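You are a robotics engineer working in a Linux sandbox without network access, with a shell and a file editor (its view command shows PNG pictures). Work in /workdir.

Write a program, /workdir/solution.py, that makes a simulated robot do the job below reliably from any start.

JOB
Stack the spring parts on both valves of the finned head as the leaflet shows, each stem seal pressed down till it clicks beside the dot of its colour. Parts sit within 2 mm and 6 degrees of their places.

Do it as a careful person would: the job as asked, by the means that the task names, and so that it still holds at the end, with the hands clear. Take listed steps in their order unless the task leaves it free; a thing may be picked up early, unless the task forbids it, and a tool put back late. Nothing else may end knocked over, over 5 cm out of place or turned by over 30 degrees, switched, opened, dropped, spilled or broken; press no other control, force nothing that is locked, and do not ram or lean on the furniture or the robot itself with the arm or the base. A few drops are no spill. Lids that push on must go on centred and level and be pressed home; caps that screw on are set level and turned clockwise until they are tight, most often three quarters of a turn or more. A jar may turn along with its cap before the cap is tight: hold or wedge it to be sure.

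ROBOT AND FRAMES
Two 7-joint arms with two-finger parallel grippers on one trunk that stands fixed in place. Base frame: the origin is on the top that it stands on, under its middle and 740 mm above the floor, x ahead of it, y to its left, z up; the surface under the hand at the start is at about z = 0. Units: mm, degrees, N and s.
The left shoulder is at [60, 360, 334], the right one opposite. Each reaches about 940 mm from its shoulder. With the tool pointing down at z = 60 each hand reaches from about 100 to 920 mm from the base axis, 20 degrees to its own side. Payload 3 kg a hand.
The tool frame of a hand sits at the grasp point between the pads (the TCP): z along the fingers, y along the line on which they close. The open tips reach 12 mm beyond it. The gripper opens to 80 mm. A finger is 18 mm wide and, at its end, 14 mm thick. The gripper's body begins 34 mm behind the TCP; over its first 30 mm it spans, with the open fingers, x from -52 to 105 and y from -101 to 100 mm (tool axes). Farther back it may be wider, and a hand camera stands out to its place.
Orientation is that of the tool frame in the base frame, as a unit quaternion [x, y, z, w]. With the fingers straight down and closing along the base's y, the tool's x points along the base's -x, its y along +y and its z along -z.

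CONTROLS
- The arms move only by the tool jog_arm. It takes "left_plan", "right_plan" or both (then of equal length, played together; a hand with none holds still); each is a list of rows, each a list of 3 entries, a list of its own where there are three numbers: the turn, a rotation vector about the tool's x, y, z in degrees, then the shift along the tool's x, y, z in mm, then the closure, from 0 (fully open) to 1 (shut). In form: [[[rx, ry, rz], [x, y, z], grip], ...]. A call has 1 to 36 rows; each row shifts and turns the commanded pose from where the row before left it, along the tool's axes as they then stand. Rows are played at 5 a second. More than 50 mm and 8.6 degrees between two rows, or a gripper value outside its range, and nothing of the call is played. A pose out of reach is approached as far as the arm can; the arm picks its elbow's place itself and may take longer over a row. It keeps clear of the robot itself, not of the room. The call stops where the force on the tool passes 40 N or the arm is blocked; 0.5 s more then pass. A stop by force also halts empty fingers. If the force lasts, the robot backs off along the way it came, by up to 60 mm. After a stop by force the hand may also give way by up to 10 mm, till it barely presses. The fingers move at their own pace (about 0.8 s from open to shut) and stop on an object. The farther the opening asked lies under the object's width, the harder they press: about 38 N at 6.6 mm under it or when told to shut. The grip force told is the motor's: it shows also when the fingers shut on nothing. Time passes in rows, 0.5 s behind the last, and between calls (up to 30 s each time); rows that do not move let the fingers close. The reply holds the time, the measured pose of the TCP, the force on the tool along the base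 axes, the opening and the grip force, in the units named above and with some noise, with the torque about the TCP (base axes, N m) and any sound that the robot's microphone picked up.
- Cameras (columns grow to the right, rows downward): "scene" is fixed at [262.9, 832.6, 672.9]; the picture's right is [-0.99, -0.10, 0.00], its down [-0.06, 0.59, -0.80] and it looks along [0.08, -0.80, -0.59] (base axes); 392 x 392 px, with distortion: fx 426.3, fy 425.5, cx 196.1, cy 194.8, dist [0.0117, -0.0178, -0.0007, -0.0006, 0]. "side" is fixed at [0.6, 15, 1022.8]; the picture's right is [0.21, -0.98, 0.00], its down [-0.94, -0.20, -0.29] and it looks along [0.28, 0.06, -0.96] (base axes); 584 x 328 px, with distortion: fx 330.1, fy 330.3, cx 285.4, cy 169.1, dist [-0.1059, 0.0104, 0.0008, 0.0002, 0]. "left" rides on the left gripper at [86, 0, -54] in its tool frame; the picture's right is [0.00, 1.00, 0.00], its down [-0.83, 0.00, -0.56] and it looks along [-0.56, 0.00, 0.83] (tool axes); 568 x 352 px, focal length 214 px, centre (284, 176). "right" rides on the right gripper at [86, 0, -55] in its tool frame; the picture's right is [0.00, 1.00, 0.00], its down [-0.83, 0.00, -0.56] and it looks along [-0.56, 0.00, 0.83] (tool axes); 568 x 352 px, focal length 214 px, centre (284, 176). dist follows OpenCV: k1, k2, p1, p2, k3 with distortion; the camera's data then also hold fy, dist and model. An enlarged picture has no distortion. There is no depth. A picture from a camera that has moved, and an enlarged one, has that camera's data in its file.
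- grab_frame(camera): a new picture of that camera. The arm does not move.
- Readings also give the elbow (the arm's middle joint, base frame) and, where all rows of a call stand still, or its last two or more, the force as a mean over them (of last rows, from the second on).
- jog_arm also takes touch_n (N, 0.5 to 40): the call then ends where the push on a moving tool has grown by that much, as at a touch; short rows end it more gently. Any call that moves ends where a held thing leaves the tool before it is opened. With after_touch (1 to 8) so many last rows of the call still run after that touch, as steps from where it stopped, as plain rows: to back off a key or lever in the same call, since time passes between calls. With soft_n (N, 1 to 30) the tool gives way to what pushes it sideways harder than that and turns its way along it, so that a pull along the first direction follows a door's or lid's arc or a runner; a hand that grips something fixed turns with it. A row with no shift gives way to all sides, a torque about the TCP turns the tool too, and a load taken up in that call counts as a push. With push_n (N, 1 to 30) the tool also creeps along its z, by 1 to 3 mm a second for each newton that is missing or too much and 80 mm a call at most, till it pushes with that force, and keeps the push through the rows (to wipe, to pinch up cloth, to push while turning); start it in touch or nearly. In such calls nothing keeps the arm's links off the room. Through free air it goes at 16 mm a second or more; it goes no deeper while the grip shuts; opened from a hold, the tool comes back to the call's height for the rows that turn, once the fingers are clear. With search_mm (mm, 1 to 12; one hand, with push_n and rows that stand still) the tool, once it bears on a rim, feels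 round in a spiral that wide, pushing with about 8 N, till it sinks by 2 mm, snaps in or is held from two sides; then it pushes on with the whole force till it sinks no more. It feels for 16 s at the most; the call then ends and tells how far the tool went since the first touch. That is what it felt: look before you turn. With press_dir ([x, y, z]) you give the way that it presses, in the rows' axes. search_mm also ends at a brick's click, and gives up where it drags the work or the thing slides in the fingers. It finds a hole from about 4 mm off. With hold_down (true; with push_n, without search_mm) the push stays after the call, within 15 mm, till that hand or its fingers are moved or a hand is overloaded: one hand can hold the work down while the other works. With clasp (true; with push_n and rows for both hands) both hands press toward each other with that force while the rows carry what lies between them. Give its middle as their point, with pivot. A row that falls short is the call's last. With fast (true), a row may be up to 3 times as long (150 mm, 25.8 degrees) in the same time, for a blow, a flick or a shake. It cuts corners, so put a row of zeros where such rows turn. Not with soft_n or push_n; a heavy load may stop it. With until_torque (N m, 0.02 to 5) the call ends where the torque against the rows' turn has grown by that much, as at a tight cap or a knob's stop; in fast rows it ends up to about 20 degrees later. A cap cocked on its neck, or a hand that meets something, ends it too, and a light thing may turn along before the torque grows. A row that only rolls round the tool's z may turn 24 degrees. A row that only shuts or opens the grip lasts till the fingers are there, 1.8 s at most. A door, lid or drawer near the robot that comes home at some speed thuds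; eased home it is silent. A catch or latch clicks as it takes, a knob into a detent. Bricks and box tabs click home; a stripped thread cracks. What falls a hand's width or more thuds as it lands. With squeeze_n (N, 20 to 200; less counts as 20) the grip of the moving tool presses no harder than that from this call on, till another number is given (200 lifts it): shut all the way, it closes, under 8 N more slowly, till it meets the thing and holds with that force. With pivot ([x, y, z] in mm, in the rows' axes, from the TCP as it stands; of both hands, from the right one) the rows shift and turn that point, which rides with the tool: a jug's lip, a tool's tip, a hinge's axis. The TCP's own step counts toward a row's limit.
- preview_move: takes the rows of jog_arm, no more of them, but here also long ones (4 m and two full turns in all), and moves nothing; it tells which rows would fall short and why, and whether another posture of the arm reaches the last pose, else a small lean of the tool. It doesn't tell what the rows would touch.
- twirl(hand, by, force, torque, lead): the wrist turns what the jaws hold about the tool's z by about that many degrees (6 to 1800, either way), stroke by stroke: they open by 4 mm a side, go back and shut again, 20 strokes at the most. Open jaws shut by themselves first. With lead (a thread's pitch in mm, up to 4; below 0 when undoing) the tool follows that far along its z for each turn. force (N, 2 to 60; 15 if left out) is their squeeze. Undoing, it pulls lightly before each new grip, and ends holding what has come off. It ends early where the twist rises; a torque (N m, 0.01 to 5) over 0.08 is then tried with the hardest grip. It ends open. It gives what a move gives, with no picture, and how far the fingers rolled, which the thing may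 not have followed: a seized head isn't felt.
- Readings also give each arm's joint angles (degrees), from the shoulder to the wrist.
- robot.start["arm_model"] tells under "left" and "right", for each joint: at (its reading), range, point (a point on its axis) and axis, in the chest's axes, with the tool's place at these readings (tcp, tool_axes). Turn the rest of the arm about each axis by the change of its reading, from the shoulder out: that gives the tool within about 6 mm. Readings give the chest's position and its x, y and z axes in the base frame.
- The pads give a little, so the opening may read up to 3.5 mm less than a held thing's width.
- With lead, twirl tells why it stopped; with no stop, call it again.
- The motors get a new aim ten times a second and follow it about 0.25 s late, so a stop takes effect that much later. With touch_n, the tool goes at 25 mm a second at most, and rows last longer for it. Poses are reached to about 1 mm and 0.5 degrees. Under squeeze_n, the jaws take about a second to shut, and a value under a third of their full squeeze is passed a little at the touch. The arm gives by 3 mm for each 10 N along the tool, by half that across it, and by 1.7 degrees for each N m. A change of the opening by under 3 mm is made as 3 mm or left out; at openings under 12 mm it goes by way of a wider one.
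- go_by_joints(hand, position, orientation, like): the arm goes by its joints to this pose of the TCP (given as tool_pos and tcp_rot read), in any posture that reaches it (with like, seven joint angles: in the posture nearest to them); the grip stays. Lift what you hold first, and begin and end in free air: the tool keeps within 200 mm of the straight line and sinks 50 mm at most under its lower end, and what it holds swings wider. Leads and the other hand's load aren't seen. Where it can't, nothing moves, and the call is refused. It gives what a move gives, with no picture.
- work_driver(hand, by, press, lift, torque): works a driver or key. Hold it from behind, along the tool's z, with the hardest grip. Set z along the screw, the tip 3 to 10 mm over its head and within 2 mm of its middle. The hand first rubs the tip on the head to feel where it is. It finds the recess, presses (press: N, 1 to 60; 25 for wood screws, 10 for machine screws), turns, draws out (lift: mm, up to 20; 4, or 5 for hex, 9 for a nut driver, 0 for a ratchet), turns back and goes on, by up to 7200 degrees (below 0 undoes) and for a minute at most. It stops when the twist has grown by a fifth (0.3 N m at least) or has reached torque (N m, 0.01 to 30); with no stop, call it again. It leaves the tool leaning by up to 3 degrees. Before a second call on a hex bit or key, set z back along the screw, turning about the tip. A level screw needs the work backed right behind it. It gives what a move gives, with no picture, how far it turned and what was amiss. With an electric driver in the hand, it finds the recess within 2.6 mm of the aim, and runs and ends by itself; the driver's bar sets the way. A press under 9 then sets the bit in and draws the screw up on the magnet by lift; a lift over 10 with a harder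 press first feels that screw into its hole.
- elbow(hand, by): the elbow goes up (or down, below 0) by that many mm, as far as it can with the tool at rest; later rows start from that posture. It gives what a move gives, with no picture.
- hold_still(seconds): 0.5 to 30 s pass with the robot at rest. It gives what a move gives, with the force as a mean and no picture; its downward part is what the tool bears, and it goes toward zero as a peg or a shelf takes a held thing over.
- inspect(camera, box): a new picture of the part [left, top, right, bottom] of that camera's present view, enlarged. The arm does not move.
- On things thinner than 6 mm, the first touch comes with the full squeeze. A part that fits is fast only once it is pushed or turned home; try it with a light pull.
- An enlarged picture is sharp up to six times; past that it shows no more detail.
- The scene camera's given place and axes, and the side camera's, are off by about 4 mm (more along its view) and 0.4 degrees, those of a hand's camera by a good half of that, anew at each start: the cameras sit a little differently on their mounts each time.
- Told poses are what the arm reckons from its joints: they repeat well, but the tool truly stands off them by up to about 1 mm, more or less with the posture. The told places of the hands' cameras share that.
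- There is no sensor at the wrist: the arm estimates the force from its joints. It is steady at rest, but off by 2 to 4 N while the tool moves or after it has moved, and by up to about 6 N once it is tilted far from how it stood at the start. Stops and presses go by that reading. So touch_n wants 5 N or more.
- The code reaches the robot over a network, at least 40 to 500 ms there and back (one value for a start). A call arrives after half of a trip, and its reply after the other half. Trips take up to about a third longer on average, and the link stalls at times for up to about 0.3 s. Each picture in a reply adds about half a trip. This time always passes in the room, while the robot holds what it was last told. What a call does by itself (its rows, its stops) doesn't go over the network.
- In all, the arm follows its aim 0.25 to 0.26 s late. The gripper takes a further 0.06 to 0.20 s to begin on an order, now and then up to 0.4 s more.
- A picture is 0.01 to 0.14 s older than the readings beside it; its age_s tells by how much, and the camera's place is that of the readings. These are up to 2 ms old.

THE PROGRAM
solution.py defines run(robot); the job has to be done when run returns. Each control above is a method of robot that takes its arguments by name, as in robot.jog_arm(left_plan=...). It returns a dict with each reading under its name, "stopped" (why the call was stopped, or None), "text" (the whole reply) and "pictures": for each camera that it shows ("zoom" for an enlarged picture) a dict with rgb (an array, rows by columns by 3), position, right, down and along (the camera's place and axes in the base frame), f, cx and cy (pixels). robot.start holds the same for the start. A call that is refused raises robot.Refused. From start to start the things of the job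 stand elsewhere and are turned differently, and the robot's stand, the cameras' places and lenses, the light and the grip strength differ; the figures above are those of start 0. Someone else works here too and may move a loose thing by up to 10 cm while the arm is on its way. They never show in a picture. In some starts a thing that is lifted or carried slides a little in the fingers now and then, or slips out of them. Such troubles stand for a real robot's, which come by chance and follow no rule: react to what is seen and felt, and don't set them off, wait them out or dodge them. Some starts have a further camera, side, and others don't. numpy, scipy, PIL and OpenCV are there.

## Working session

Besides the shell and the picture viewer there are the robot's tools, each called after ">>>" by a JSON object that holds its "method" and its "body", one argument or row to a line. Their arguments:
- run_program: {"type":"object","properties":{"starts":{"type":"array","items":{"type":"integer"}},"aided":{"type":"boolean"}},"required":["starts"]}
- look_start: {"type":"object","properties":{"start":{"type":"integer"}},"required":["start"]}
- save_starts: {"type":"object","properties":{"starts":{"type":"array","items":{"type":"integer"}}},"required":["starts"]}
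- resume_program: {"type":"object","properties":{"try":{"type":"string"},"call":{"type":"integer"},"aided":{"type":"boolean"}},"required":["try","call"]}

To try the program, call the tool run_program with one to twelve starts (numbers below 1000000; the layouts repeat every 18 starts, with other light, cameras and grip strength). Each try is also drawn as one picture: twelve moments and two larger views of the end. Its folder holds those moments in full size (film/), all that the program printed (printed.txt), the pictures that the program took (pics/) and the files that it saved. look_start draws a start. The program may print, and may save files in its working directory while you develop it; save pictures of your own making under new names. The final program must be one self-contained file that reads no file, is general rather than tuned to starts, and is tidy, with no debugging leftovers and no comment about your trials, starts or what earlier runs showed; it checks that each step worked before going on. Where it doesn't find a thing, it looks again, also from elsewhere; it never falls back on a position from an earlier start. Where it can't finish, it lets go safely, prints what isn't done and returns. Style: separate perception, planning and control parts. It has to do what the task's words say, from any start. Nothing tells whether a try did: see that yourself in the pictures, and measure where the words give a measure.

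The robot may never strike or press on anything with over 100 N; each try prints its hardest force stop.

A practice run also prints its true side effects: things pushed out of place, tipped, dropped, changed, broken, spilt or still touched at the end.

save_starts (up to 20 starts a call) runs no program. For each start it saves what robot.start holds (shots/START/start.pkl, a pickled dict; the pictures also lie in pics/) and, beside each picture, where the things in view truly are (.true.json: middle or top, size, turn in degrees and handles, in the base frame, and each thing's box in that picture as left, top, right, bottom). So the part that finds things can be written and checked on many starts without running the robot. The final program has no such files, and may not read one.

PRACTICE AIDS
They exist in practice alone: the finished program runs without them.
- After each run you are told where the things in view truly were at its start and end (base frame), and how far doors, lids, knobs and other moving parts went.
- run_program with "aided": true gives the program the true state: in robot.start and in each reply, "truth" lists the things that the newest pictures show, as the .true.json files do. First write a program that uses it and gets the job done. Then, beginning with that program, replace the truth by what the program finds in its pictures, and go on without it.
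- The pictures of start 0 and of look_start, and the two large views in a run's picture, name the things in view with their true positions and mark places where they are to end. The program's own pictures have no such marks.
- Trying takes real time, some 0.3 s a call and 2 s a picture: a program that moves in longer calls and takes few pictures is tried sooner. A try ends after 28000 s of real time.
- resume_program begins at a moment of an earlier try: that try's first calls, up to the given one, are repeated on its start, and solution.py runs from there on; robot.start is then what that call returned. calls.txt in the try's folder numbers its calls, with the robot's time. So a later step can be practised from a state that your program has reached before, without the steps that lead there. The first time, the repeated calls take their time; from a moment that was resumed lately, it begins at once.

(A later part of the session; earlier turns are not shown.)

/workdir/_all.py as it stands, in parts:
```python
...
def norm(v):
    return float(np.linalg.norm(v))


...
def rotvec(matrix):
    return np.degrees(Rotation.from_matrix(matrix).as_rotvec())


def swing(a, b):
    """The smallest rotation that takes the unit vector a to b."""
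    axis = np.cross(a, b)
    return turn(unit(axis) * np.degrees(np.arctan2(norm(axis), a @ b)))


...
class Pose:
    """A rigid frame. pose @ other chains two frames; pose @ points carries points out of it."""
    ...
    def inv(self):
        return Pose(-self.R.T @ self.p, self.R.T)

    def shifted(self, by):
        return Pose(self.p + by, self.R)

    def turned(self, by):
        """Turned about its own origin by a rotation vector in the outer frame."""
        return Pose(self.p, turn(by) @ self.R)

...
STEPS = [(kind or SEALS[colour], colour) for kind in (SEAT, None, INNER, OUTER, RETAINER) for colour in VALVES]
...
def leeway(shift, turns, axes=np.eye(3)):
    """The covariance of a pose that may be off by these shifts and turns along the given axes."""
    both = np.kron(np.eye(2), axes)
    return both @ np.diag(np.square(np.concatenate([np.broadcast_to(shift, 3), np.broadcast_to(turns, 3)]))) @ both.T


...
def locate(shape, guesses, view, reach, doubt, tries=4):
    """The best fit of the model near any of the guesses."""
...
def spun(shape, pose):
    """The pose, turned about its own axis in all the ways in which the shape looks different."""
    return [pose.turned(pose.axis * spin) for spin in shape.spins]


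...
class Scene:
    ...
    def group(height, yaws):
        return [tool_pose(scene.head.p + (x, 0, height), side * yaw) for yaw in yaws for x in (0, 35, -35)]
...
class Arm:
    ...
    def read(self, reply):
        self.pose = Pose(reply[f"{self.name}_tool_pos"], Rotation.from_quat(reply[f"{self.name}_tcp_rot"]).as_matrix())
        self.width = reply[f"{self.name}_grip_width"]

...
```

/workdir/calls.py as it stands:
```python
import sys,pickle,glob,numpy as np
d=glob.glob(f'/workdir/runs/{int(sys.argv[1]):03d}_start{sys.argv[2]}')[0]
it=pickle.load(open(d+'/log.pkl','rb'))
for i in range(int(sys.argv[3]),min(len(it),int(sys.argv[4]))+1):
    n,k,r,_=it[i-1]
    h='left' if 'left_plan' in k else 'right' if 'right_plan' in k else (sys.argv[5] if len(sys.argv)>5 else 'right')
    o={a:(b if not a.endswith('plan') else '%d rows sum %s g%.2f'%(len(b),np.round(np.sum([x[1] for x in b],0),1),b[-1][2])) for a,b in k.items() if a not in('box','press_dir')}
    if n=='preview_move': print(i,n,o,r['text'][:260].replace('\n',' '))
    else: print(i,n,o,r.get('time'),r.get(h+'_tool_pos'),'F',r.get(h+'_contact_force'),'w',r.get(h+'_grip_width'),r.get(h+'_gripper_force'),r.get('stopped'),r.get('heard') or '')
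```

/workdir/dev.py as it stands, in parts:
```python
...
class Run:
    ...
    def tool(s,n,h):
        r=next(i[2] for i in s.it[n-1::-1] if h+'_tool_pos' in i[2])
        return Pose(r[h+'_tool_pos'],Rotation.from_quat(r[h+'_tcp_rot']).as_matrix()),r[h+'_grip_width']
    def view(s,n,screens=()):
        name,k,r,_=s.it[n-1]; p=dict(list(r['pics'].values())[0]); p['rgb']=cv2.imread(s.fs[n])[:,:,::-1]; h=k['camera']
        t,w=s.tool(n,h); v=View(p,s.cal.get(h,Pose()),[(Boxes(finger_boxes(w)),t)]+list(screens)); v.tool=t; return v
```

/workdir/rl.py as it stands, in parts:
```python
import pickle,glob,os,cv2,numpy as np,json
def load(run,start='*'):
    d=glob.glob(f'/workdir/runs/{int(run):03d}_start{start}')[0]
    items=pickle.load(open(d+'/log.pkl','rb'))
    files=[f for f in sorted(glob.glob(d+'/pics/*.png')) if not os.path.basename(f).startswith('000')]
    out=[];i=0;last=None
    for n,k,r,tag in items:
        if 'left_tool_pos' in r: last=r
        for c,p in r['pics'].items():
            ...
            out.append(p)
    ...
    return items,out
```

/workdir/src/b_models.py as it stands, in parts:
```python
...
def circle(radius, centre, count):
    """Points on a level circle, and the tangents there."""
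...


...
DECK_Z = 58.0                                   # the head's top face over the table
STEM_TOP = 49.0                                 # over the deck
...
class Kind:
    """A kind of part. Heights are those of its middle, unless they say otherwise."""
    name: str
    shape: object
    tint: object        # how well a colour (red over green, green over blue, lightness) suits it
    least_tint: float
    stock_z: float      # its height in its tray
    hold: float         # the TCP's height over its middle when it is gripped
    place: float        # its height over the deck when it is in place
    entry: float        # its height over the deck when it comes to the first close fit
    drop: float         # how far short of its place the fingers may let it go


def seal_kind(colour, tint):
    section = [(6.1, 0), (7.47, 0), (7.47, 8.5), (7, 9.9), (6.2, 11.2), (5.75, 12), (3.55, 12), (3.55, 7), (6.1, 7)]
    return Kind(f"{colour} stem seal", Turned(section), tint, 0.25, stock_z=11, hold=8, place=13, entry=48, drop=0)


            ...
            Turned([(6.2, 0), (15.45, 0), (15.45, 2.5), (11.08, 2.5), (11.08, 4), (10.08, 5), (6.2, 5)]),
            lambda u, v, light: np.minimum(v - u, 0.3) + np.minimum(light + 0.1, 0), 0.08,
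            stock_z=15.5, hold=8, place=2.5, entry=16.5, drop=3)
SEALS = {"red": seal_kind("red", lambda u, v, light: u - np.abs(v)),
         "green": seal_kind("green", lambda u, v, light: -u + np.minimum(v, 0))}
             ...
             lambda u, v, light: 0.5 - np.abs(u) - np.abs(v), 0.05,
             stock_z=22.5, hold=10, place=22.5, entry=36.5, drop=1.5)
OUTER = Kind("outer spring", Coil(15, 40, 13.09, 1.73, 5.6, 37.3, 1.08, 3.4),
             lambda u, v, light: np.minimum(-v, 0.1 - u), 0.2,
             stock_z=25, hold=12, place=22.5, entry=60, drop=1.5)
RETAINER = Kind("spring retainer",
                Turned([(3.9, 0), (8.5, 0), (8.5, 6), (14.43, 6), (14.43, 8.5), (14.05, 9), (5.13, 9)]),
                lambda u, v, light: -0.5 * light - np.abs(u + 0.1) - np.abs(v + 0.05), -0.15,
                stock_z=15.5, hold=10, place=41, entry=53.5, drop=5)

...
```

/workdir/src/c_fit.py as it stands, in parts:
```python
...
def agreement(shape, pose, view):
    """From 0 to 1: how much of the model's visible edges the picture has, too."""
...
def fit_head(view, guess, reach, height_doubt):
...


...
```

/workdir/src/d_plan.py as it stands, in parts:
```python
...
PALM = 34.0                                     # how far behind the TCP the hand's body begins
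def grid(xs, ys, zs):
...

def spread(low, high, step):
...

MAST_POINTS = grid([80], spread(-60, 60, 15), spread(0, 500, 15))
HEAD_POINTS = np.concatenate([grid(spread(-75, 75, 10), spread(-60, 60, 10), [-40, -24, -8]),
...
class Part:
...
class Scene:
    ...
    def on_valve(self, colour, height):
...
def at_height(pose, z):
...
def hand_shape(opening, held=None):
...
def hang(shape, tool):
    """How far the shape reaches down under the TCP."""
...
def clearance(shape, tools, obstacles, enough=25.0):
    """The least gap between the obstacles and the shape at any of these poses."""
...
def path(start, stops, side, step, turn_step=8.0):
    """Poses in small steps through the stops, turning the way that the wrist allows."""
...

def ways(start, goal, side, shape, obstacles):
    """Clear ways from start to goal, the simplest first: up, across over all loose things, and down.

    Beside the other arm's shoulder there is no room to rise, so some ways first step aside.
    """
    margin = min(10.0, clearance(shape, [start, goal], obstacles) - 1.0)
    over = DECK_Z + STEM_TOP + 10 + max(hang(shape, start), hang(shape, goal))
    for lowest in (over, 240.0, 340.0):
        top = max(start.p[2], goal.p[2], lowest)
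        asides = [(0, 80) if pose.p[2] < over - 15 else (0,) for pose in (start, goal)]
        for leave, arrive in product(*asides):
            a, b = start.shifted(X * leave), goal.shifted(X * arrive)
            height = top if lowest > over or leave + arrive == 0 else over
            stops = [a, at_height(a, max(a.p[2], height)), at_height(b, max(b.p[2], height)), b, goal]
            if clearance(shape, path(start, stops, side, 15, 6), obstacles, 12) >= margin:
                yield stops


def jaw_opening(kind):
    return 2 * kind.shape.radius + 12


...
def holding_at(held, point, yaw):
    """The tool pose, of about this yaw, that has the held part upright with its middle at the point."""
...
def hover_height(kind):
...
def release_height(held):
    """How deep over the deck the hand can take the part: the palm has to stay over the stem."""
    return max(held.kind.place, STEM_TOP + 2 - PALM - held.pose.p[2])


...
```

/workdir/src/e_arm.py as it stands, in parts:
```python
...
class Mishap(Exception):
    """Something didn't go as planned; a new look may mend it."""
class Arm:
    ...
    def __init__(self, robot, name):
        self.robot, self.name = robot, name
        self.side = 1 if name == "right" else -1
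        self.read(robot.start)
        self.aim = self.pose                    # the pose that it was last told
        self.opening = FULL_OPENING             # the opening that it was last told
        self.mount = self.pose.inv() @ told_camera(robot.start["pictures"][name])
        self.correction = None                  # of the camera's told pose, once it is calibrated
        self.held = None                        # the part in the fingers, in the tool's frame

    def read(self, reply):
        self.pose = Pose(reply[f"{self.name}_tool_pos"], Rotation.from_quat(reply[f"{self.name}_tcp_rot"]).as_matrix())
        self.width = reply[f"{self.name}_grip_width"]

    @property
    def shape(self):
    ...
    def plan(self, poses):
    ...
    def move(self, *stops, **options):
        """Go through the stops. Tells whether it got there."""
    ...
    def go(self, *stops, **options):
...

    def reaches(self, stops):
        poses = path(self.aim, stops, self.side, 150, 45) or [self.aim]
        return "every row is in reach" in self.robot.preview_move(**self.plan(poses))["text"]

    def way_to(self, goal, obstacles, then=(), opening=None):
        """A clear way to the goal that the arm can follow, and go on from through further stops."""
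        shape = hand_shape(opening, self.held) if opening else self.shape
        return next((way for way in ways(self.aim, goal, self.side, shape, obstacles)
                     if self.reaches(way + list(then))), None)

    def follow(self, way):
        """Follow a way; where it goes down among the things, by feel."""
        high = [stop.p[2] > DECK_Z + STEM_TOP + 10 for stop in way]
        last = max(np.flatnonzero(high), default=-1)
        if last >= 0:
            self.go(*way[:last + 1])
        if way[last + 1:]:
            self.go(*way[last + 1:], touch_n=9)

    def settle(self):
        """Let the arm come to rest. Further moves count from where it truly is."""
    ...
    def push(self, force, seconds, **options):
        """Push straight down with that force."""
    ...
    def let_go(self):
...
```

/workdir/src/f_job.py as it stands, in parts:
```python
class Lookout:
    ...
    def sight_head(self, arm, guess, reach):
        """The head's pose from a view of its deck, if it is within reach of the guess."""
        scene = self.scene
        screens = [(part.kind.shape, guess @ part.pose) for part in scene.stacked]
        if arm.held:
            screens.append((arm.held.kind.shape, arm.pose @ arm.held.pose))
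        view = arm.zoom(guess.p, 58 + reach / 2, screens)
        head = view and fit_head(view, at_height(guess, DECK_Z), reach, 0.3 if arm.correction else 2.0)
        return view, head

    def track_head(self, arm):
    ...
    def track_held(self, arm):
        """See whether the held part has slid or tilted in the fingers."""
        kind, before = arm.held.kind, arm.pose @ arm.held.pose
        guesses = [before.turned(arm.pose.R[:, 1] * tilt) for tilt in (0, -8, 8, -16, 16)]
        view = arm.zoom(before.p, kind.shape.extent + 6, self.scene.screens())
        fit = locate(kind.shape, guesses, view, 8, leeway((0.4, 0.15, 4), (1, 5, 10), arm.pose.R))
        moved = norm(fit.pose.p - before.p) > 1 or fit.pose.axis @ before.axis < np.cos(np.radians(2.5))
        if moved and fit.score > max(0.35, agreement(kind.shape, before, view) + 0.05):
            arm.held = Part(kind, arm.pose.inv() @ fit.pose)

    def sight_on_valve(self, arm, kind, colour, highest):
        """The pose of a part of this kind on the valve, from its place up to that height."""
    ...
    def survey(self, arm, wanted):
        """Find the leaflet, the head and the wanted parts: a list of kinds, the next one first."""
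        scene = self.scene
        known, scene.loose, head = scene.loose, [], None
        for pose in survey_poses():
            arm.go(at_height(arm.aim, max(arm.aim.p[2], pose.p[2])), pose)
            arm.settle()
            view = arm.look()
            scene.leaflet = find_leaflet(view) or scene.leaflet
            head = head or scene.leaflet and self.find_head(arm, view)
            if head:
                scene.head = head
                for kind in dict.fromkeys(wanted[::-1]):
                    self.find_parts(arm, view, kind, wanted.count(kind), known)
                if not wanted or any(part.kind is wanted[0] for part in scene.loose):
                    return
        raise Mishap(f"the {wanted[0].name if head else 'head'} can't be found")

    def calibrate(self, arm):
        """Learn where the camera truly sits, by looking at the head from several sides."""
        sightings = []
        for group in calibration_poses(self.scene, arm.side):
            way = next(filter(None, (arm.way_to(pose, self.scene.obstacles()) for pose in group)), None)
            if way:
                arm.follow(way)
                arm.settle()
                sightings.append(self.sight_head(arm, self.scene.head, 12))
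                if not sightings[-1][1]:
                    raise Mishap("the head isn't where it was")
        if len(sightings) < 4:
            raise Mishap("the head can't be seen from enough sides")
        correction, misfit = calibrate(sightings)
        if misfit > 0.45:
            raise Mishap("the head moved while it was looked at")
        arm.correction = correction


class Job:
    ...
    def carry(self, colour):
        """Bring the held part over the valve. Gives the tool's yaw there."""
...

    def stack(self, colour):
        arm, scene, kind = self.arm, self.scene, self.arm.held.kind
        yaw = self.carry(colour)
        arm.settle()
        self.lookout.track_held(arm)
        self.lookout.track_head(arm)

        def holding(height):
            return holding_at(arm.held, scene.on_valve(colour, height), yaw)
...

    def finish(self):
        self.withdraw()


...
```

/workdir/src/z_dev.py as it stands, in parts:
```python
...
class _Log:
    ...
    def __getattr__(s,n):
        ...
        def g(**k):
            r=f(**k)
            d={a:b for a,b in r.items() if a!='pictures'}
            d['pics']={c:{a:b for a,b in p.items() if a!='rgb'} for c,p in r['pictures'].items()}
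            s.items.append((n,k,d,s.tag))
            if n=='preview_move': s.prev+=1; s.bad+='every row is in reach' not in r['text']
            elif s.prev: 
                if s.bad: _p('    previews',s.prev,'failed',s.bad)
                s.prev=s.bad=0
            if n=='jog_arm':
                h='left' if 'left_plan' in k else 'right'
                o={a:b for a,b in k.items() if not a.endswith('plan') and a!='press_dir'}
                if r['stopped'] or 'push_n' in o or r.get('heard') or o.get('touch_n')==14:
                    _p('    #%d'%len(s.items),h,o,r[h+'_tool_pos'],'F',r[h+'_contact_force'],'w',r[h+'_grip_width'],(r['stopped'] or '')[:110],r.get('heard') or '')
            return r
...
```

View /workdir/v/a.png

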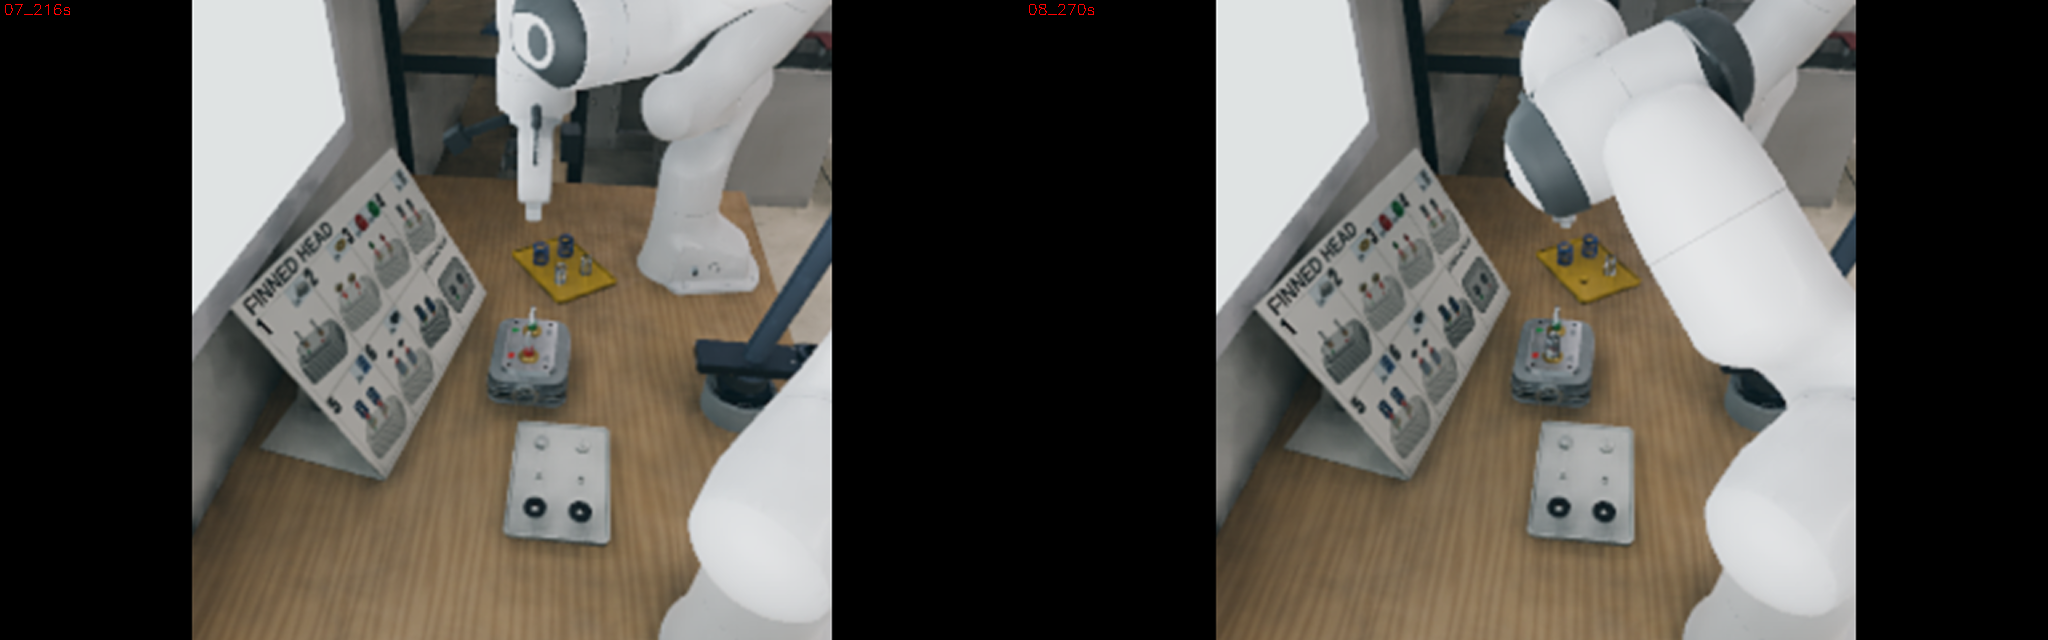

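```bash
cd /workdir && python calls.py 17 6 205 262 left | cut -c1-260 | awk 'NR%6==1 || NR>42'
```

```text
205 preview_move {'left_plan': '4 rows sum [  78.3 -235.8  -13.2] g1.00'} left hand would fall short: row 1 (row 1: the arm would meet the other arm; short by 23.0 mm and 0.0 degrees; another posture of the arm reaches the last pose)
211 preview_move {'left_plan': '4 rows sum [  93.3 -229.5  -13.2] g1.00'} left hand would fall short: row 1 (row 1: the arm would meet the other arm; short by 23.0 mm and 0.0 degrees; another posture of the arm reaches the last pose)
217 preview_move {'left_plan': '4 rows sum [  62.6 -240.   -13.3] g1.00'} left hand would fall short: row 1 (row 1: the arm would meet the other arm; short by 23.0 mm and 0.0 degrees; another posture of the arm reaches the last pose)
223 preview_move {'left_plan': '5 rows sum [ 169.2 -149.5  -12.9] g1.00'} left hand would fall short: row 1 (row 1: the arm would meet the other arm; short by 23.0 mm and 0.0 degrees; another posture of the arm reaches the last pose)
229 preview_move {'left_plan': '5 rows sum [ 178.6 -109.1  -12.8] g1.00'} left hand would fall short: row 1 (row 1: the arm would meet the other arm; short by 23.0 mm and 0.0 degrees; another posture of the arm reaches the last pose)
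235 preview_move {'left_plan': '7 rows sum [130.5  29.2 -12.6] g1.00'} left hand would fall short: row 1 (row 1: the arm would meet the other arm; short by 23.0 mm and 0.0 degrees; another posture of the arm reaches the last pose)
241 preview_move {'left_plan': '7 rows sum [160.6   1.7 -12.6] g1.00'} left hand would fall short: row 1 (row 1: the arm would meet the other arm; short by 23.0 mm and 0.0 degrees; another posture of the arm reaches the last pose)
247 preview_move {'left_plan': '7 rows sum [146.4  17.  -12.6] g1.00'} left hand would fall short: row 1 (row 1: the arm would meet the other arm; short by 23.0 mm and 0.0 degrees; another posture of the arm reaches the last pose)
248 preview_move {'left_plan': '9 rows sum [146.4  17.  -12.6] g1.00'} left hand would fall short: row 1, 2, 3 (row 1: the arm would meet the other arm; short by 39.0 mm and 0.0 degrees; another posture of the arm reaches the last pose)
249 preview_move {'left_plan': '10 rows sum [146.4  17.  -12.6] g1.00'} left hand would fall short: row 1, 2, 3 (row 1: the arm would meet the other arm; short by 87.0 mm and 0.0 degrees; another posture of the arm reaches the last pose)
250 jog_arm {'left_plan': '2 rows sum [  0.1   0.1 -45. ] g1.00'} 301.3 [227.8, -306.0, 122.8] F [-0.2, -1.6, -0.3] w 21.2 41.0 None 
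251 preview_move {'left_plan': '7 rows sum [ 199.5  -23.5 -216.1] g1.00'} left hand would fall short: row 1, 2, 3, 4, 5 (row 1: the arm would meet the other arm; short by 119.0 mm and 0.0 degrees; another posture of the arm reaches the last pose)
252 preview_move {'left_plan': '7 rows sum [ 283.7  -73.3 -212.4] g1.00'} every row is in reach
253 jog_arm {'left_plan': '28 rows sum [ 296.7  -25.8 -210.8] g1.00'} 308.2 [288.9, -0.3, 360.7] F [-0.7, -1.6, -0.3] w 21.2 41.2 None 
254 jog_arm {'left_plan': '1 rows sum [0. 0. 0.] g1.00'} 309.1 [289.2, -0.6, 360.6] F [-0.4, -1.4, -0.2] w 21.2 41.3 None 
255 hold_still {'seconds': 0.6} 310.5 [289.2, -0.6, 360.6] F [-0.4, -1.4, 0.0] w 21.2 40.4 None 
256 grab_frame {'camera': 'left'} None None F None w None None None 
257 inspect {'camera': 'left'} None None F None w None None None 
258 preview_move {'left_plan': '8 rows sum [-38.4   5.1 263.9] g1.00'} every row is in reach
259 jog_arm {'left_plan': '36 rows sum [-34.2  15.9 208.1] g1.00'} 320.0 [307.0, -71.7, 147.1] F [-0.7, -0.9, 1.3] w 21.2 40.5 None 
260 hold_still {'seconds': 0.6} 321.4 [307.2, -71.6, 147.2] F [-0.9, -0.6, 1.2] w 21.2 40.8 None 
261 inspect {'camera': 'left'} None None F None w None None None 
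262 inspect {'camera': 'left'} None None F None w None None None 
```

```bash
cd /workdir && cat > t_i.py <<'E'
from dev import *
import re,time
K={k.name:k for k,_ in STEPS}
for st in (3,4,5,6,7,9):
    R=Run(17,st); kind=None
    lines=open(R.d+'/trace.txt').read().split('\n')
    for i,l in enumerate(lines):
        if l.startswith('STEP'): kind=[k for n,k in K.items() if n in l][0]
        if 'carry yaw' in l: inh=np.array([float(x) for x in l.split('[')[1].strip(']').split()])
        if ' held s' in l and isinstance(kind.shape,Coil):
            n=int(re.search(r'#(\d+)',l).group(1)); v=R.view(n); before=Pose(v.tool@inh, swing(Z,-v.tool.axis))
            t=time.time()
            stay=locate(kind.shape,spun(kind.shape,before),v,1.5,leeway((0.4,0.15,0.5),(1,1,15),v.tool.R))
            gs=[g for tilt in (0,-8,8,-16,16) for g in spun(kind.shape,before.turned(v.tool.R[:,1]*tilt))]
            mv=locate(kind.shape,gs,v,6,leeway((0.4,0.15,4),(1,5,15),v.tool.R))
            f=lambda x:'s %.2f %s tilt %s'%(x.score,(v.tool.inv()@x.pose).p-inh,rotvec(swing(-Z,(v.tool.inv()@x.pose).axis))[:2])
            print(st,n,kind.name,'stay',f(stay),'| moved',f(mv),'%.1fs'%(time.time()-t))
E
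python t_i.py
```

```text
3 172 inner spring stay s 0.59 [-0.21 -0.13 -0.04] tilt [-0.1  -0.16] | moved s 0.56 [-0.03 -0.08  0.39] tilt [0.22 0.93] 0.5s
3 195 inner spring stay s 0.56 [-0.23  0.   -0.82] tilt [ 0.03 -0.4 ] | moved s 0.58 [-0.03 -0.03 -1.04] tilt [ 0.12 -0.69] 0.5s
3 218 outer spring stay s 0.66 [ 0.33 -0.    0.16] tilt [-0.08  0.15] | moved s 0.67 [ 0.34 -0.01  0.18] tilt [-0.11  0.2 ] 0.6s
3 243 outer spring stay s 0.67 [ 0.33 -0.23 -0.14] tilt [-0.04 -0.02] | moved s 0.68 [ 0.38 -0.22 -0.2 ] tilt [-0.03 -0.01] 0.6s
4 180 inner spring stay s 0.55 [-0.04  0.03 -0.38] tilt [-0.02  0.1 ] | moved s 0.56 [ 0.13  0.03 -0.53] tilt [-0.04  0.06] 0.4s
4 203 inner spring stay s 0.58 [0.3  0.04 0.2 ] tilt [-0.34  0.31] | moved s 0.57 [-0.    0.07  0.42] tilt [-0.48  0.27] 0.4s
4 226 outer spring stay s 0.73 [0.22 0.29 0.08] tilt [0.04 0.44] | moved s 0.74 [ 0.32  0.3  -0.32] tilt [0.1  0.42] 0.6s
4 249 outer spring stay s 0.72 [0.11 0.3  0.3 ] tilt [0.1 0.3] | moved s 0.72 [0.01 0.32 0.38] tilt [0.1  0.28] 0.6s
5 187 inner spring stay s 0.47 [0.19 0.05 0.37] tilt [ 0.53 -0.16] | moved s 0.48 [0.02 0.07 0.41] tilt [ 0.41 -0.19] 0.4s
5 210 inner spring stay s 0.52 [0.21 0.09 0.17] tilt [-0.14  0.1 ] | moved s 0.50 [0.15 0.08 0.21] tilt [-0.17  0.14] 0.4s
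5 233 outer spring stay s 0.76 [-0.03  0.2  -0.12] tilt [-0.1  -0.03] | moved s 0.76 [-0.01  0.2  -0.13] tilt [-0.09 -0.03] 0.6s
6 178 inner spring stay s 0.47 [ 0.4  -0.01  0.82] tilt [-0.05  0.06] | moved s 0.49 [-0.02 -0.03  1.16] tilt [0.23 0.09] 0.4s
6 261 inner spring stay s 0.56 [0.62 0.02 0.81] tilt [0.24 0.53] | moved s 0.58 [0.13 0.01 1.34] tilt [0.12 0.94] 0.4s
6 284 outer spring stay s 0.68 [ 0.14 -0.21 -0.01] tilt [ 0.13 -0.28] | moved s 0.68 [ 0.15 -0.21 -0.01] tilt [ 0.15 -0.3 ] 0.6s
6 409 outer spring stay s 0.32 [ 0.19 -0.01  0.72] tilt [-0.41  0.36] | moved s 0.67 [ 0.34 -0.19 -0.02] tilt [0.05 8.5 ] 0.6s
7 176 inner spring stay s 0.60 [0.5  0.04 1.13] tilt [-0.47 -0.17] | moved s 0.57 [0.03 0.06 0.38] tilt [-0.24  0.54] 0.4s
7 199 inner spring stay s 0.61 [-0.    0.08 -0.18] tilt [-0.1   0.26] | moved s 0.63 [ 0.05  0.08 -0.25] tilt [-0.05  0.29] 0.4s
7 222 outer spring stay s 0.69 [-0.06  0.25 -0.12] tilt [-0.11  0.06] | moved s 0.70 [ 0.04  0.26 -0.22] tilt [-0.16  0.1 ] 0.6s
7 245 outer spring stay s 0.74 [-0.12  0.03  0.35] tilt [-0.02  0.14] | moved s 0.73 [-0.16  0.02  0.41] tilt [0.07 0.16] 0.6s
9 231 inner spring stay s 0.48 [ 0.31 -0.04  0.25] tilt [-0.43  0.87] | moved s 0.48 [ 0.18 -0.07  0.56] tilt [-0.37  1.49] 0.4s
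9 254 inner spring stay s 0.49 [-0.13 -0.03 -0.53] tilt [-0.07  0.37] | moved s 0.48 [0.1  0.04 0.58] tilt [0.49 0.47] 0.5s
9 432 outer spring stay s 0.34 [0.22 0.   0.57] tilt [-0.24 -0.39] | moved s 0.63 [ 0.38 -0.21 -0.06] tilt [-0.28  8.32] 0.6s
9 455 outer spring stay s 0.72 [-0.02 -0.06 -0.4 ] tilt [ 0.1  -0.12] | moved s 0.73 [ 0.02 -0.06 -0.46] tilt [ 0.14 -0.14] 0.6s
```

```bash
cd /workdir && cp -r src src_v1 && python - <<'E'
import re
def sub(f,a,b,n=1):
    s=open(f).read(); assert s.count(a)>=1,(f,a); open(f,'w').write(s.replace(a,b) if n==0 else s.replace(a,b,n))
B,C,D,E,F='src/b_models.py src/c_fit.py src/d_plan.py src/e_arm.py src/f_job.py'.split()
sub(B,"np.minimum(light + 0.1, 0), 0.08,","np.minimum(light + 0.1, 0), -0.1,")
sub(B,"np.abs(v + 0.05), -0.15,","np.abs(v + 0.05), -0.25,")
sub(D,"MAST_POINTS = grid([80], spread(-60, 60, 15), spread(0, 500, 15))",
"""MAST_POINTS = np.concatenate([grid(spread(0, 82, 12), spread(-24, 24, 12), spread(0, 102, 15))]
                             + [circle(42 if z < 70 else 24, z * Z, 16)[0] for z in spread(0, 600, 15)])""")
s=open(D).read()
a=s.index("def ways("); b=s.index("def jaw_opening")
s=s[:a]+'''def ways(start, goal, side, shape, obstacles):
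    """Clear ways from start to goal, the simplest first: up, across over all loose things, and down.

    Beside the other arm's shoulder there is no room to rise or to turn, so some ways rise and sink
    on a slant, and some turn the hand over the middle of the table.
    """
    margin = min(8.0, clearance(shape, [start, goal], obstacles) - 2.0)
    over = DECK_Z + STEM_TOP + 10 + max(hang(shape, start), hang(shape, goal))
    slants = [(0, 80) if pose.p[2] < over - 15 else (0,) for pose in (start, goal)]
    for middle, leave, arrive in product((None, over + 60, 340), *slants):
        up, down = (at_height(pose.shifted(X * slant), max(pose.p[2], over))
                    for pose, slant in ((start, leave), (goal, arrive)))
        turning = [Pose((280, 0, middle), pose.R) for pose in (start, goal) if middle]
        stops = [up, *turning, down, goal]
        if clearance(shape, path(start, stops, side, 15, 6), obstacles, 12) >= margin:
            yield stops


'''+s[b:]
open(D,'w').write(s)
s=open(E).read()
a=s.index("    def reaches("); b=s.index("    def follow(")
s=s[:a]+'''    def way_to(self, goal, obstacles, then=(), opening=None):
        """A clear way to the goal that the arm can follow, and go on from through further stops."""
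        shape = hand_shape(opening, self.held) if opening else self.shape
        for way in ways(self.aim, goal, self.side, shape, obstacles):
            poses = path(self.aim, way + list(then), self.side, 70, 25) or [self.aim]
            verdict = self.robot.preview_move(**self.plan(poses[::-1][::len(poses) // 37 + 1][::-1]))["text"]
            if "every row is in reach" in verdict:
                return way
            if "no clear posture" in verdict:
                break
        return None

'''+s[b:]
open(E,'w').write(s)
sub(F,'''        head = view and fit_head(view, at_height(guess, DECK_Z), reach, 0.3 if arm.correction else 2.0)
        return view, head
''','''        if arm.correction:
            return view, view and fit_head(view, at_height(guess, DECK_Z), reach, 0.3)
        return view, view and fit_head(view, guess, reach, 3.0)
''')
sub(F,'''        guesses = [before.turned(arm.pose.R[:, 1] * tilt) for tilt in (0, -8, 8, -16, 16)]
''','''        guesses = [guess for tilt in (0, -8, 8, -16, 16)
                   for guess in spun(kind.shape, before.turned(arm.pose.R[:, 1] * tilt))]
''')
sub(F,"leeway((0.4, 0.15, 4), (1, 5, 10), arm.pose.R))","leeway((0.6, 0.15, 4), (1, 5, 15), arm.pose.R))")
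sub(F,"if moved and fit.score > max(0.35, agreement(kind.shape, before, view) + 0.05):","if moved and fit.score > max(0.4, agreement(kind.shape, before, view) + 0.05):")
sub(F,"for kind in dict.fromkeys(wanted[::-1]):","for kind in sorted(set(wanted), key=lambda kind: -kind.shape.extent):")
sub(F,'''                sightings.append(self.sight_head(arm, self.scene.head, 12))
                if not sightings[-1][1]:
                    raise Mishap("the head isn't where it was")
''','''                view, head = self.sight_head(arm, self.scene.head, 12)
                if not head:
                    raise Mishap("the head isn't where it was")
                sightings.append((view, head))
                self.scene.head = head
''')
sub(F,'''        arm.correction = correction
''','''        arm.correction = correction
        self.track_head(arm)
''')
s=open(F).read()
a=s.index("    def stack("); b=s.index("    def finish(")
s=s[:a]+'''    def lower(self, holding):
        """Take the held part down the valve by feel. Gives the sounds that were heard."""
        arm, kind = self.arm, self.arm.held.kind
        arm.go(holding(hover_height(kind)), holding(kind.entry + 4), touch_n=7)
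        arm.settle()
        arm.go(holding(kind.entry + 3))
        goal = holding(release_height(arm.held))
        for _ in range(2):
            if arm.move(goal, touch_n=14) or arm.pose.p[2] < goal.p[2] + kind.drop:
                return
        if arm.pose.p[2] > holding(kind.entry - 3).p[2]:
            arm.push(8, 1, search_mm=2)

    def click(self):
        """Press the held seal till it clicks."""
        arm = self.arm
        for force, options in ((25, {}), (30, {}), (30, {"search_mm": 2})):
            if "snap" not in arm.heard:
                arm.push(force, 2.4, **options)
        if "snap" not in arm.heard:
            raise Mishap(f"the {arm.held.kind.name} didn't click")

    def stack(self, colour):
        arm, scene, kind = self.arm, self.scene, self.arm.held.kind
        yaw = self.carry(colour)
        arm.settle()
        self.lookout.track_held(arm)
        self.lookout.track_head(arm)
        arm.heard = ""
        self.lower(lambda height: holding_at(arm.held, scene.on_valve(colour, height), yaw))
        if kind in SEALS.values():
            self.click()
        arm.let_go()
        arm.go(at_height(arm.aim, DECK_Z + 100))
        arm.settle()
        self.lookout.track_head(arm)
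        pose = self.lookout.sight_on_valve(arm, kind, colour, kind.place + 12)
        if not pose or norm(pose.p - scene.on_valve(colour, kind.place)) > 2 or pose.lean > 6:
            print("NOT HOME", kind.name)
        scene.stacked.append(Part(kind, scene.head.inv() @ (pose or Pose(scene.on_valve(colour, kind.place)))))

'''+s[b:]
open(F,'w').write(s)
sub(E,'''        self.held = None                        # the part in the fingers, in the tool's frame
''','''        self.held = None                        # the part in the fingers, in the tool's frame
''')
sub(E,'''        self.read(robot.start)
''','''        self.heard = ""                         # the sounds since this was last cleared
        self.read(robot.start)
''')
sub(E,'''        self.width = reply[f"{self.name}_grip_width"]
''','''        self.width = reply[f"{self.name}_grip_width"]
        self.heard += str(reply.get("heard") or "")
''')
sub(D,"return max(held.kind.place, STEM_TOP + 2 - PALM - held.pose.p[2])","return max(held.kind.release, STEM_TOP + 2 - PALM - held.pose.p[2])")
sub(B,'''    drop: float         # how far short of its place the fingers may let it go
''','''    release: float      # its height over the deck when the fingers let it go
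    drop: float         # how far short of that they may let it go
''')
sub(B,"entry=48, drop=0)","entry=48, release=13, drop=8)")
sub(B,"entry=16.5, drop=3)","entry=16.5, release=2.5, drop=7)")
sub(B,"entry=36.5, drop=1.5)","entry=36.5, release=22.5, drop=4)")
sub(B,"entry=60, drop=1.5)","entry=60, release=22.5, drop=4)")
sub(B,"entry=53.5, drop=5)","entry=53.5, release=45, drop=2.5)")
E
grep -h "touch_n': 14\|push_n" runs/017_start[3467]/trace.txt | cut -c1-150 | head -70
```

```text
    #55 right {'touch_n': 14} [348.4, -105.1, 75.0] F [-0.3, 0.8, -0.1] w 29.1  
    #78 right {'touch_n': 14} [294.7, -83.3, 75.1] F [0.6, -1.1, 1.0] w 29.1  
    #101 right {'touch_n': 14} [348.6, -105.7, 85.9] F [0.3, -0.8, 0.2] w 14.1 stopped in row 2 (right hand): the force on the tool changed by as much
    #102 right {'push_n': 25} [348.7, -105.4, 80.4] F [-7.3, -3.6, 24.6] w 14.1  snap
    #125 right {'touch_n': 14} [295.4, -83.0, 112.8] F [-1.2, 0.2, 0.6] w 14.1 stopped in row 1 (right hand): the force on the tool changed by as much
    #126 right {'push_n': 25} [294.7, -83.0, 78.6] F [-0.4, 0.3, 0.0] w 13.9 stopped in row 11 (right hand): the force on the tool passed its limit at
    #177 left {'touch_n': 14} [347.7, -106.1, 90.9] F [1.6, 1.2, -1.2] w 21.3  
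    #200 left {'touch_n': 14} [294.7, -84.6, 90.4] F [1.8, 0.1, -1.7] w 21.3  
    #223 left {'touch_n': 14} [347.3, -106.8, 92.2] F [0.9, 0.6, -0.8] w 28.7  
    #248 left {'touch_n': 14} [294.6, -84.0, 92.7] F [0.2, 1.2, 0.7] w 28.7  
    #280 right {'touch_n': 14} [348.8, -105.7, 113.0] F [0.8, -0.4, 0.9] w 27.4 stopped in row 1 (right hand): the force on the tool changed by as muc
    #303 right {'touch_n': 14} [294.8, -83.8, 112.9] F [0.3, -1.5, 1.3] w 27.4 stopped in row 1 (right hand): the force on the tool changed by as much
    #61 right {'touch_n': 14} [289.9, -14.3, 75.5] F [3.8, -1.9, 2.3] w 29.0  
    #84 right {'touch_n': 14} [233.2, -3.6, 75.7] F [4.7, -1.9, 1.4] w 29.0  
    #107 right {'touch_n': 14} [290.2, -13.8, 113.3] F [1.3, -1.2, 3.4] w 14.0 stopped in row 1 (right hand): the force on the tool changed by as much
    #108 right {'push_n': 25} [289.9, -14.9, 79.2] F [-1.9, -7.7, 21.0] w 14.0  snap
    #131 right {'touch_n': 14} [232.9, -4.0, 80.0] F [2.5, -0.8, 1.1] w 14.0 stopped in row 2 (right hand): the force on the tool changed by as much a
    #132 right {'push_n': 25} [232.6, -3.8, 78.4] F [-1.2, -7.1, 24.0] w 14.0  snap
    #185 left {'touch_n': 14} [289.1, -14.1, 90.9] F [-0.1, 0.2, 1.1] w 20.6  
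    #208 left {'touch_n': 14} [231.9, -4.0, 90.9] F [-0.8, 0.1, 1.8] w 20.6  
    #231 left {'touch_n': 14} [289.8, -14.2, 92.0] F [-0.7, -0.3, 0.8] w 28.8  
    #254 left {'touch_n': 14} [232.0, -4.4, 92.5] F [-1.8, 2.5, 0.4] w 28.8  
    #285 right {'touch_n': 14} [289.8, -14.2, 112.8] F [1.1, -2.6, 2.5] w 27.2 stopped in row 1 (right hand): the force on the tool changed by as much
    #319 right {'touch_n': 14} [233.0, -3.0, 112.8] F [1.0, -1.1, 3.3] w 27.2 stopped in row 1 (right hand): the force on the tool changed by as much 
    #56 right {'touch_n': 14} [309.1, -12.6, 80.2] F [-0.4, 0.9, 1.2] w 29.0 stopped in row 1 (right hand): the force on the tool changed by as much a
    #57 right {'push_n': 8, 'search_mm': 3} [308.7, -13.0, 72.9] F [-0.9, 1.0, 0.4] w 29.0 stopped in row 5 (right hand): it sank and bears again, or 
    #80 right {'touch_n': 14} [308.7, -71.0, 79.8] F [-0.2, -0.9, 2.7] w 29.0 stopped in row 1 (right hand): the force on the tool changed by as much 
    #81 right {'push_n': 8, 'search_mm': 3} [308.7, -71.1, 72.7] F [-1.5, 0.0, 1.7] w 29.0 stopped in row 5 (right hand): it sank and bears again, or 
    #104 right {'touch_n': 14} [307.8, -13.1, 80.9] F [-1.4, 0.6, 0.1] w 14.2 stopped in row 2 (right hand): the force on the tool changed by as much 
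    #105 right {'push_n': 25} [307.8, -12.9, 79.4] F [-7.0, -7.1, 25.8] w 14.2  snap
    #128 right {'touch_n': 14} [308.6, -71.0, 112.0] F [-1.0, 1.1, 2.0] w 14.0 stopped in row 1 (right hand): the force on the tool changed by as much
    #129 right {'push_n': 25} [308.1, -70.9, 79.2] F [-7.8, -5.1, 24.9] w 14.0  
    #130 right {'push_n': 30, 'search_mm': 2} [307.7, -71.2, 78.3] F [-0.6, 1.7, 1.2] w 14.0 stopped in row 7 (right hand): it sank and bears again, o
    #183 left {'touch_n': 14} [307.9, -13.3, 90.8] F [-0.5, -1.0, 2.1] w 21.2  
    #266 left {'touch_n': 14} [309.5, -71.8, 91.5] F [-0.1, -0.2, 4.6] w 21.0  
    #289 left {'touch_n': 14} [308.1, -12.5, 92.9] F [-0.4, -1.6, 0.6] w 29.2  
    #414 left {'touch_n': 14} [307.2, -71.2, 92.3] F [-1.5, -0.6, 0.5] w 29.2  
    #445 right {'touch_n': 14} [308.8, -13.0, 112.4] F [-0.6, -1.4, 2.2] w 27.6 stopped in row 1 (right hand): the force on the tool changed by as muc
    #468 right {'touch_n': 14} [308.2, -70.6, 112.4] F [-0.8, 0.1, 1.0] w 27.6 stopped in row 1 (right hand): the force on the tool passed its limit a
    #55 right {'touch_n': 14} [311.5, -103.4, 74.7] F [1.1, 0.4, 3.8] w 28.9  
    #78 right {'touch_n': 14} [254.1, -105.2, 81.4] F [0.9, -1.0, 1.5] w 28.9 stopped in row 1 (right hand): the force on the tool changed by as much 
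    #79 right {'push_n': 8, 'search_mm': 3} [253.9, -106.0, 72.8] F [0.6, -0.5, 1.6] w 28.9 stopped in row 5 (right hand): the force on the tool passe
    #102 right {'touch_n': 14} [311.6, -103.3, 80.6] F [0.2, -0.3, 3.1] w 14.3 stopped in row 2 (right hand): the force on the tool changed by as much
    #103 right {'push_n': 25} [311.4, -103.4, 79.5] F [-5.2, -7.1, 26.1] w 14.3  snap
    #126 right {'touch_n': 14} [253.6, -105.3, 111.5] F [0.1, -0.3, 0.7] w 14.3 stopped in row 1 (right hand): the force on the tool changed by as muc
    #127 right {'push_n': 25} [253.5, -105.6, 78.4] F [-4.7, -7.7, 23.1] w 14.3  snap
    #181 left {'touch_n': 14} [310.7, -103.2, 90.0] F [0.4, -0.4, 1.0] w 21.1  
    #204 left {'touch_n': 14} [250.8, -105.0, 91.2] F [0.4, -0.2, 0.1] w 21.1  
    #227 left {'touch_n': 14} [309.6, -102.3, 93.1] F [-0.2, 0.2, -0.8] w 29.4  
    #250 left {'touch_n': 14} [251.1, -105.6, 92.3] F [-0.5, -0.6, -0.1] w 29.4  
    #282 right {'touch_n': 14} [311.5, -102.8, 112.8] F [0.9, 0.1, 2.5] w 27.3 stopped in row 1 (right hand): the force on the tool changed by as much
    #305 right {'touch_n': 14} [253.6, -105.4, 112.8] F [0.6, -0.4, 3.0] w 27.8 stopped in row 1 (right hand): the force on the tool changed by as muc
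```

```bash
cd /workdir && python - <<'E'
def sub(f,a,b,n=1):
    s=open(f).read(); assert s.count(a)>=1,(f,a); open(f,'w').write(s.replace(a,b,n))
B,C,D,E,F='src/b_models.py src/c_fit.py src/d_plan.py src/e_arm.py src/f_job.py'.split()
sub(F,'''        if arm.pose.p[2] > holding(kind.entry - 3).p[2]:
            arm.push(8, 1, search_mm=2)
''','''        if kind not in SEALS.values() and arm.pose.p[2] > holding(kind.entry - 3).p[2]:
            arm.push(8, 1, search_mm=2)
            if arm.pose.p[2] > holding(kind.entry - 2).p[2]:
                raise Mishap(f"the {kind.name} doesn't go on")
''')
sub(B,"release=45, drop=2.5","release=45.5, drop=2.5")
sub('src/z_dev.py',"(r['stopped'] or '')[:110],r.get('heard') or '')","r.get('heard') or '',(r['stopped'] or '').split('): ')[-1][:60])")
E
./mk.sh
```

```text
1303 solution.py
```

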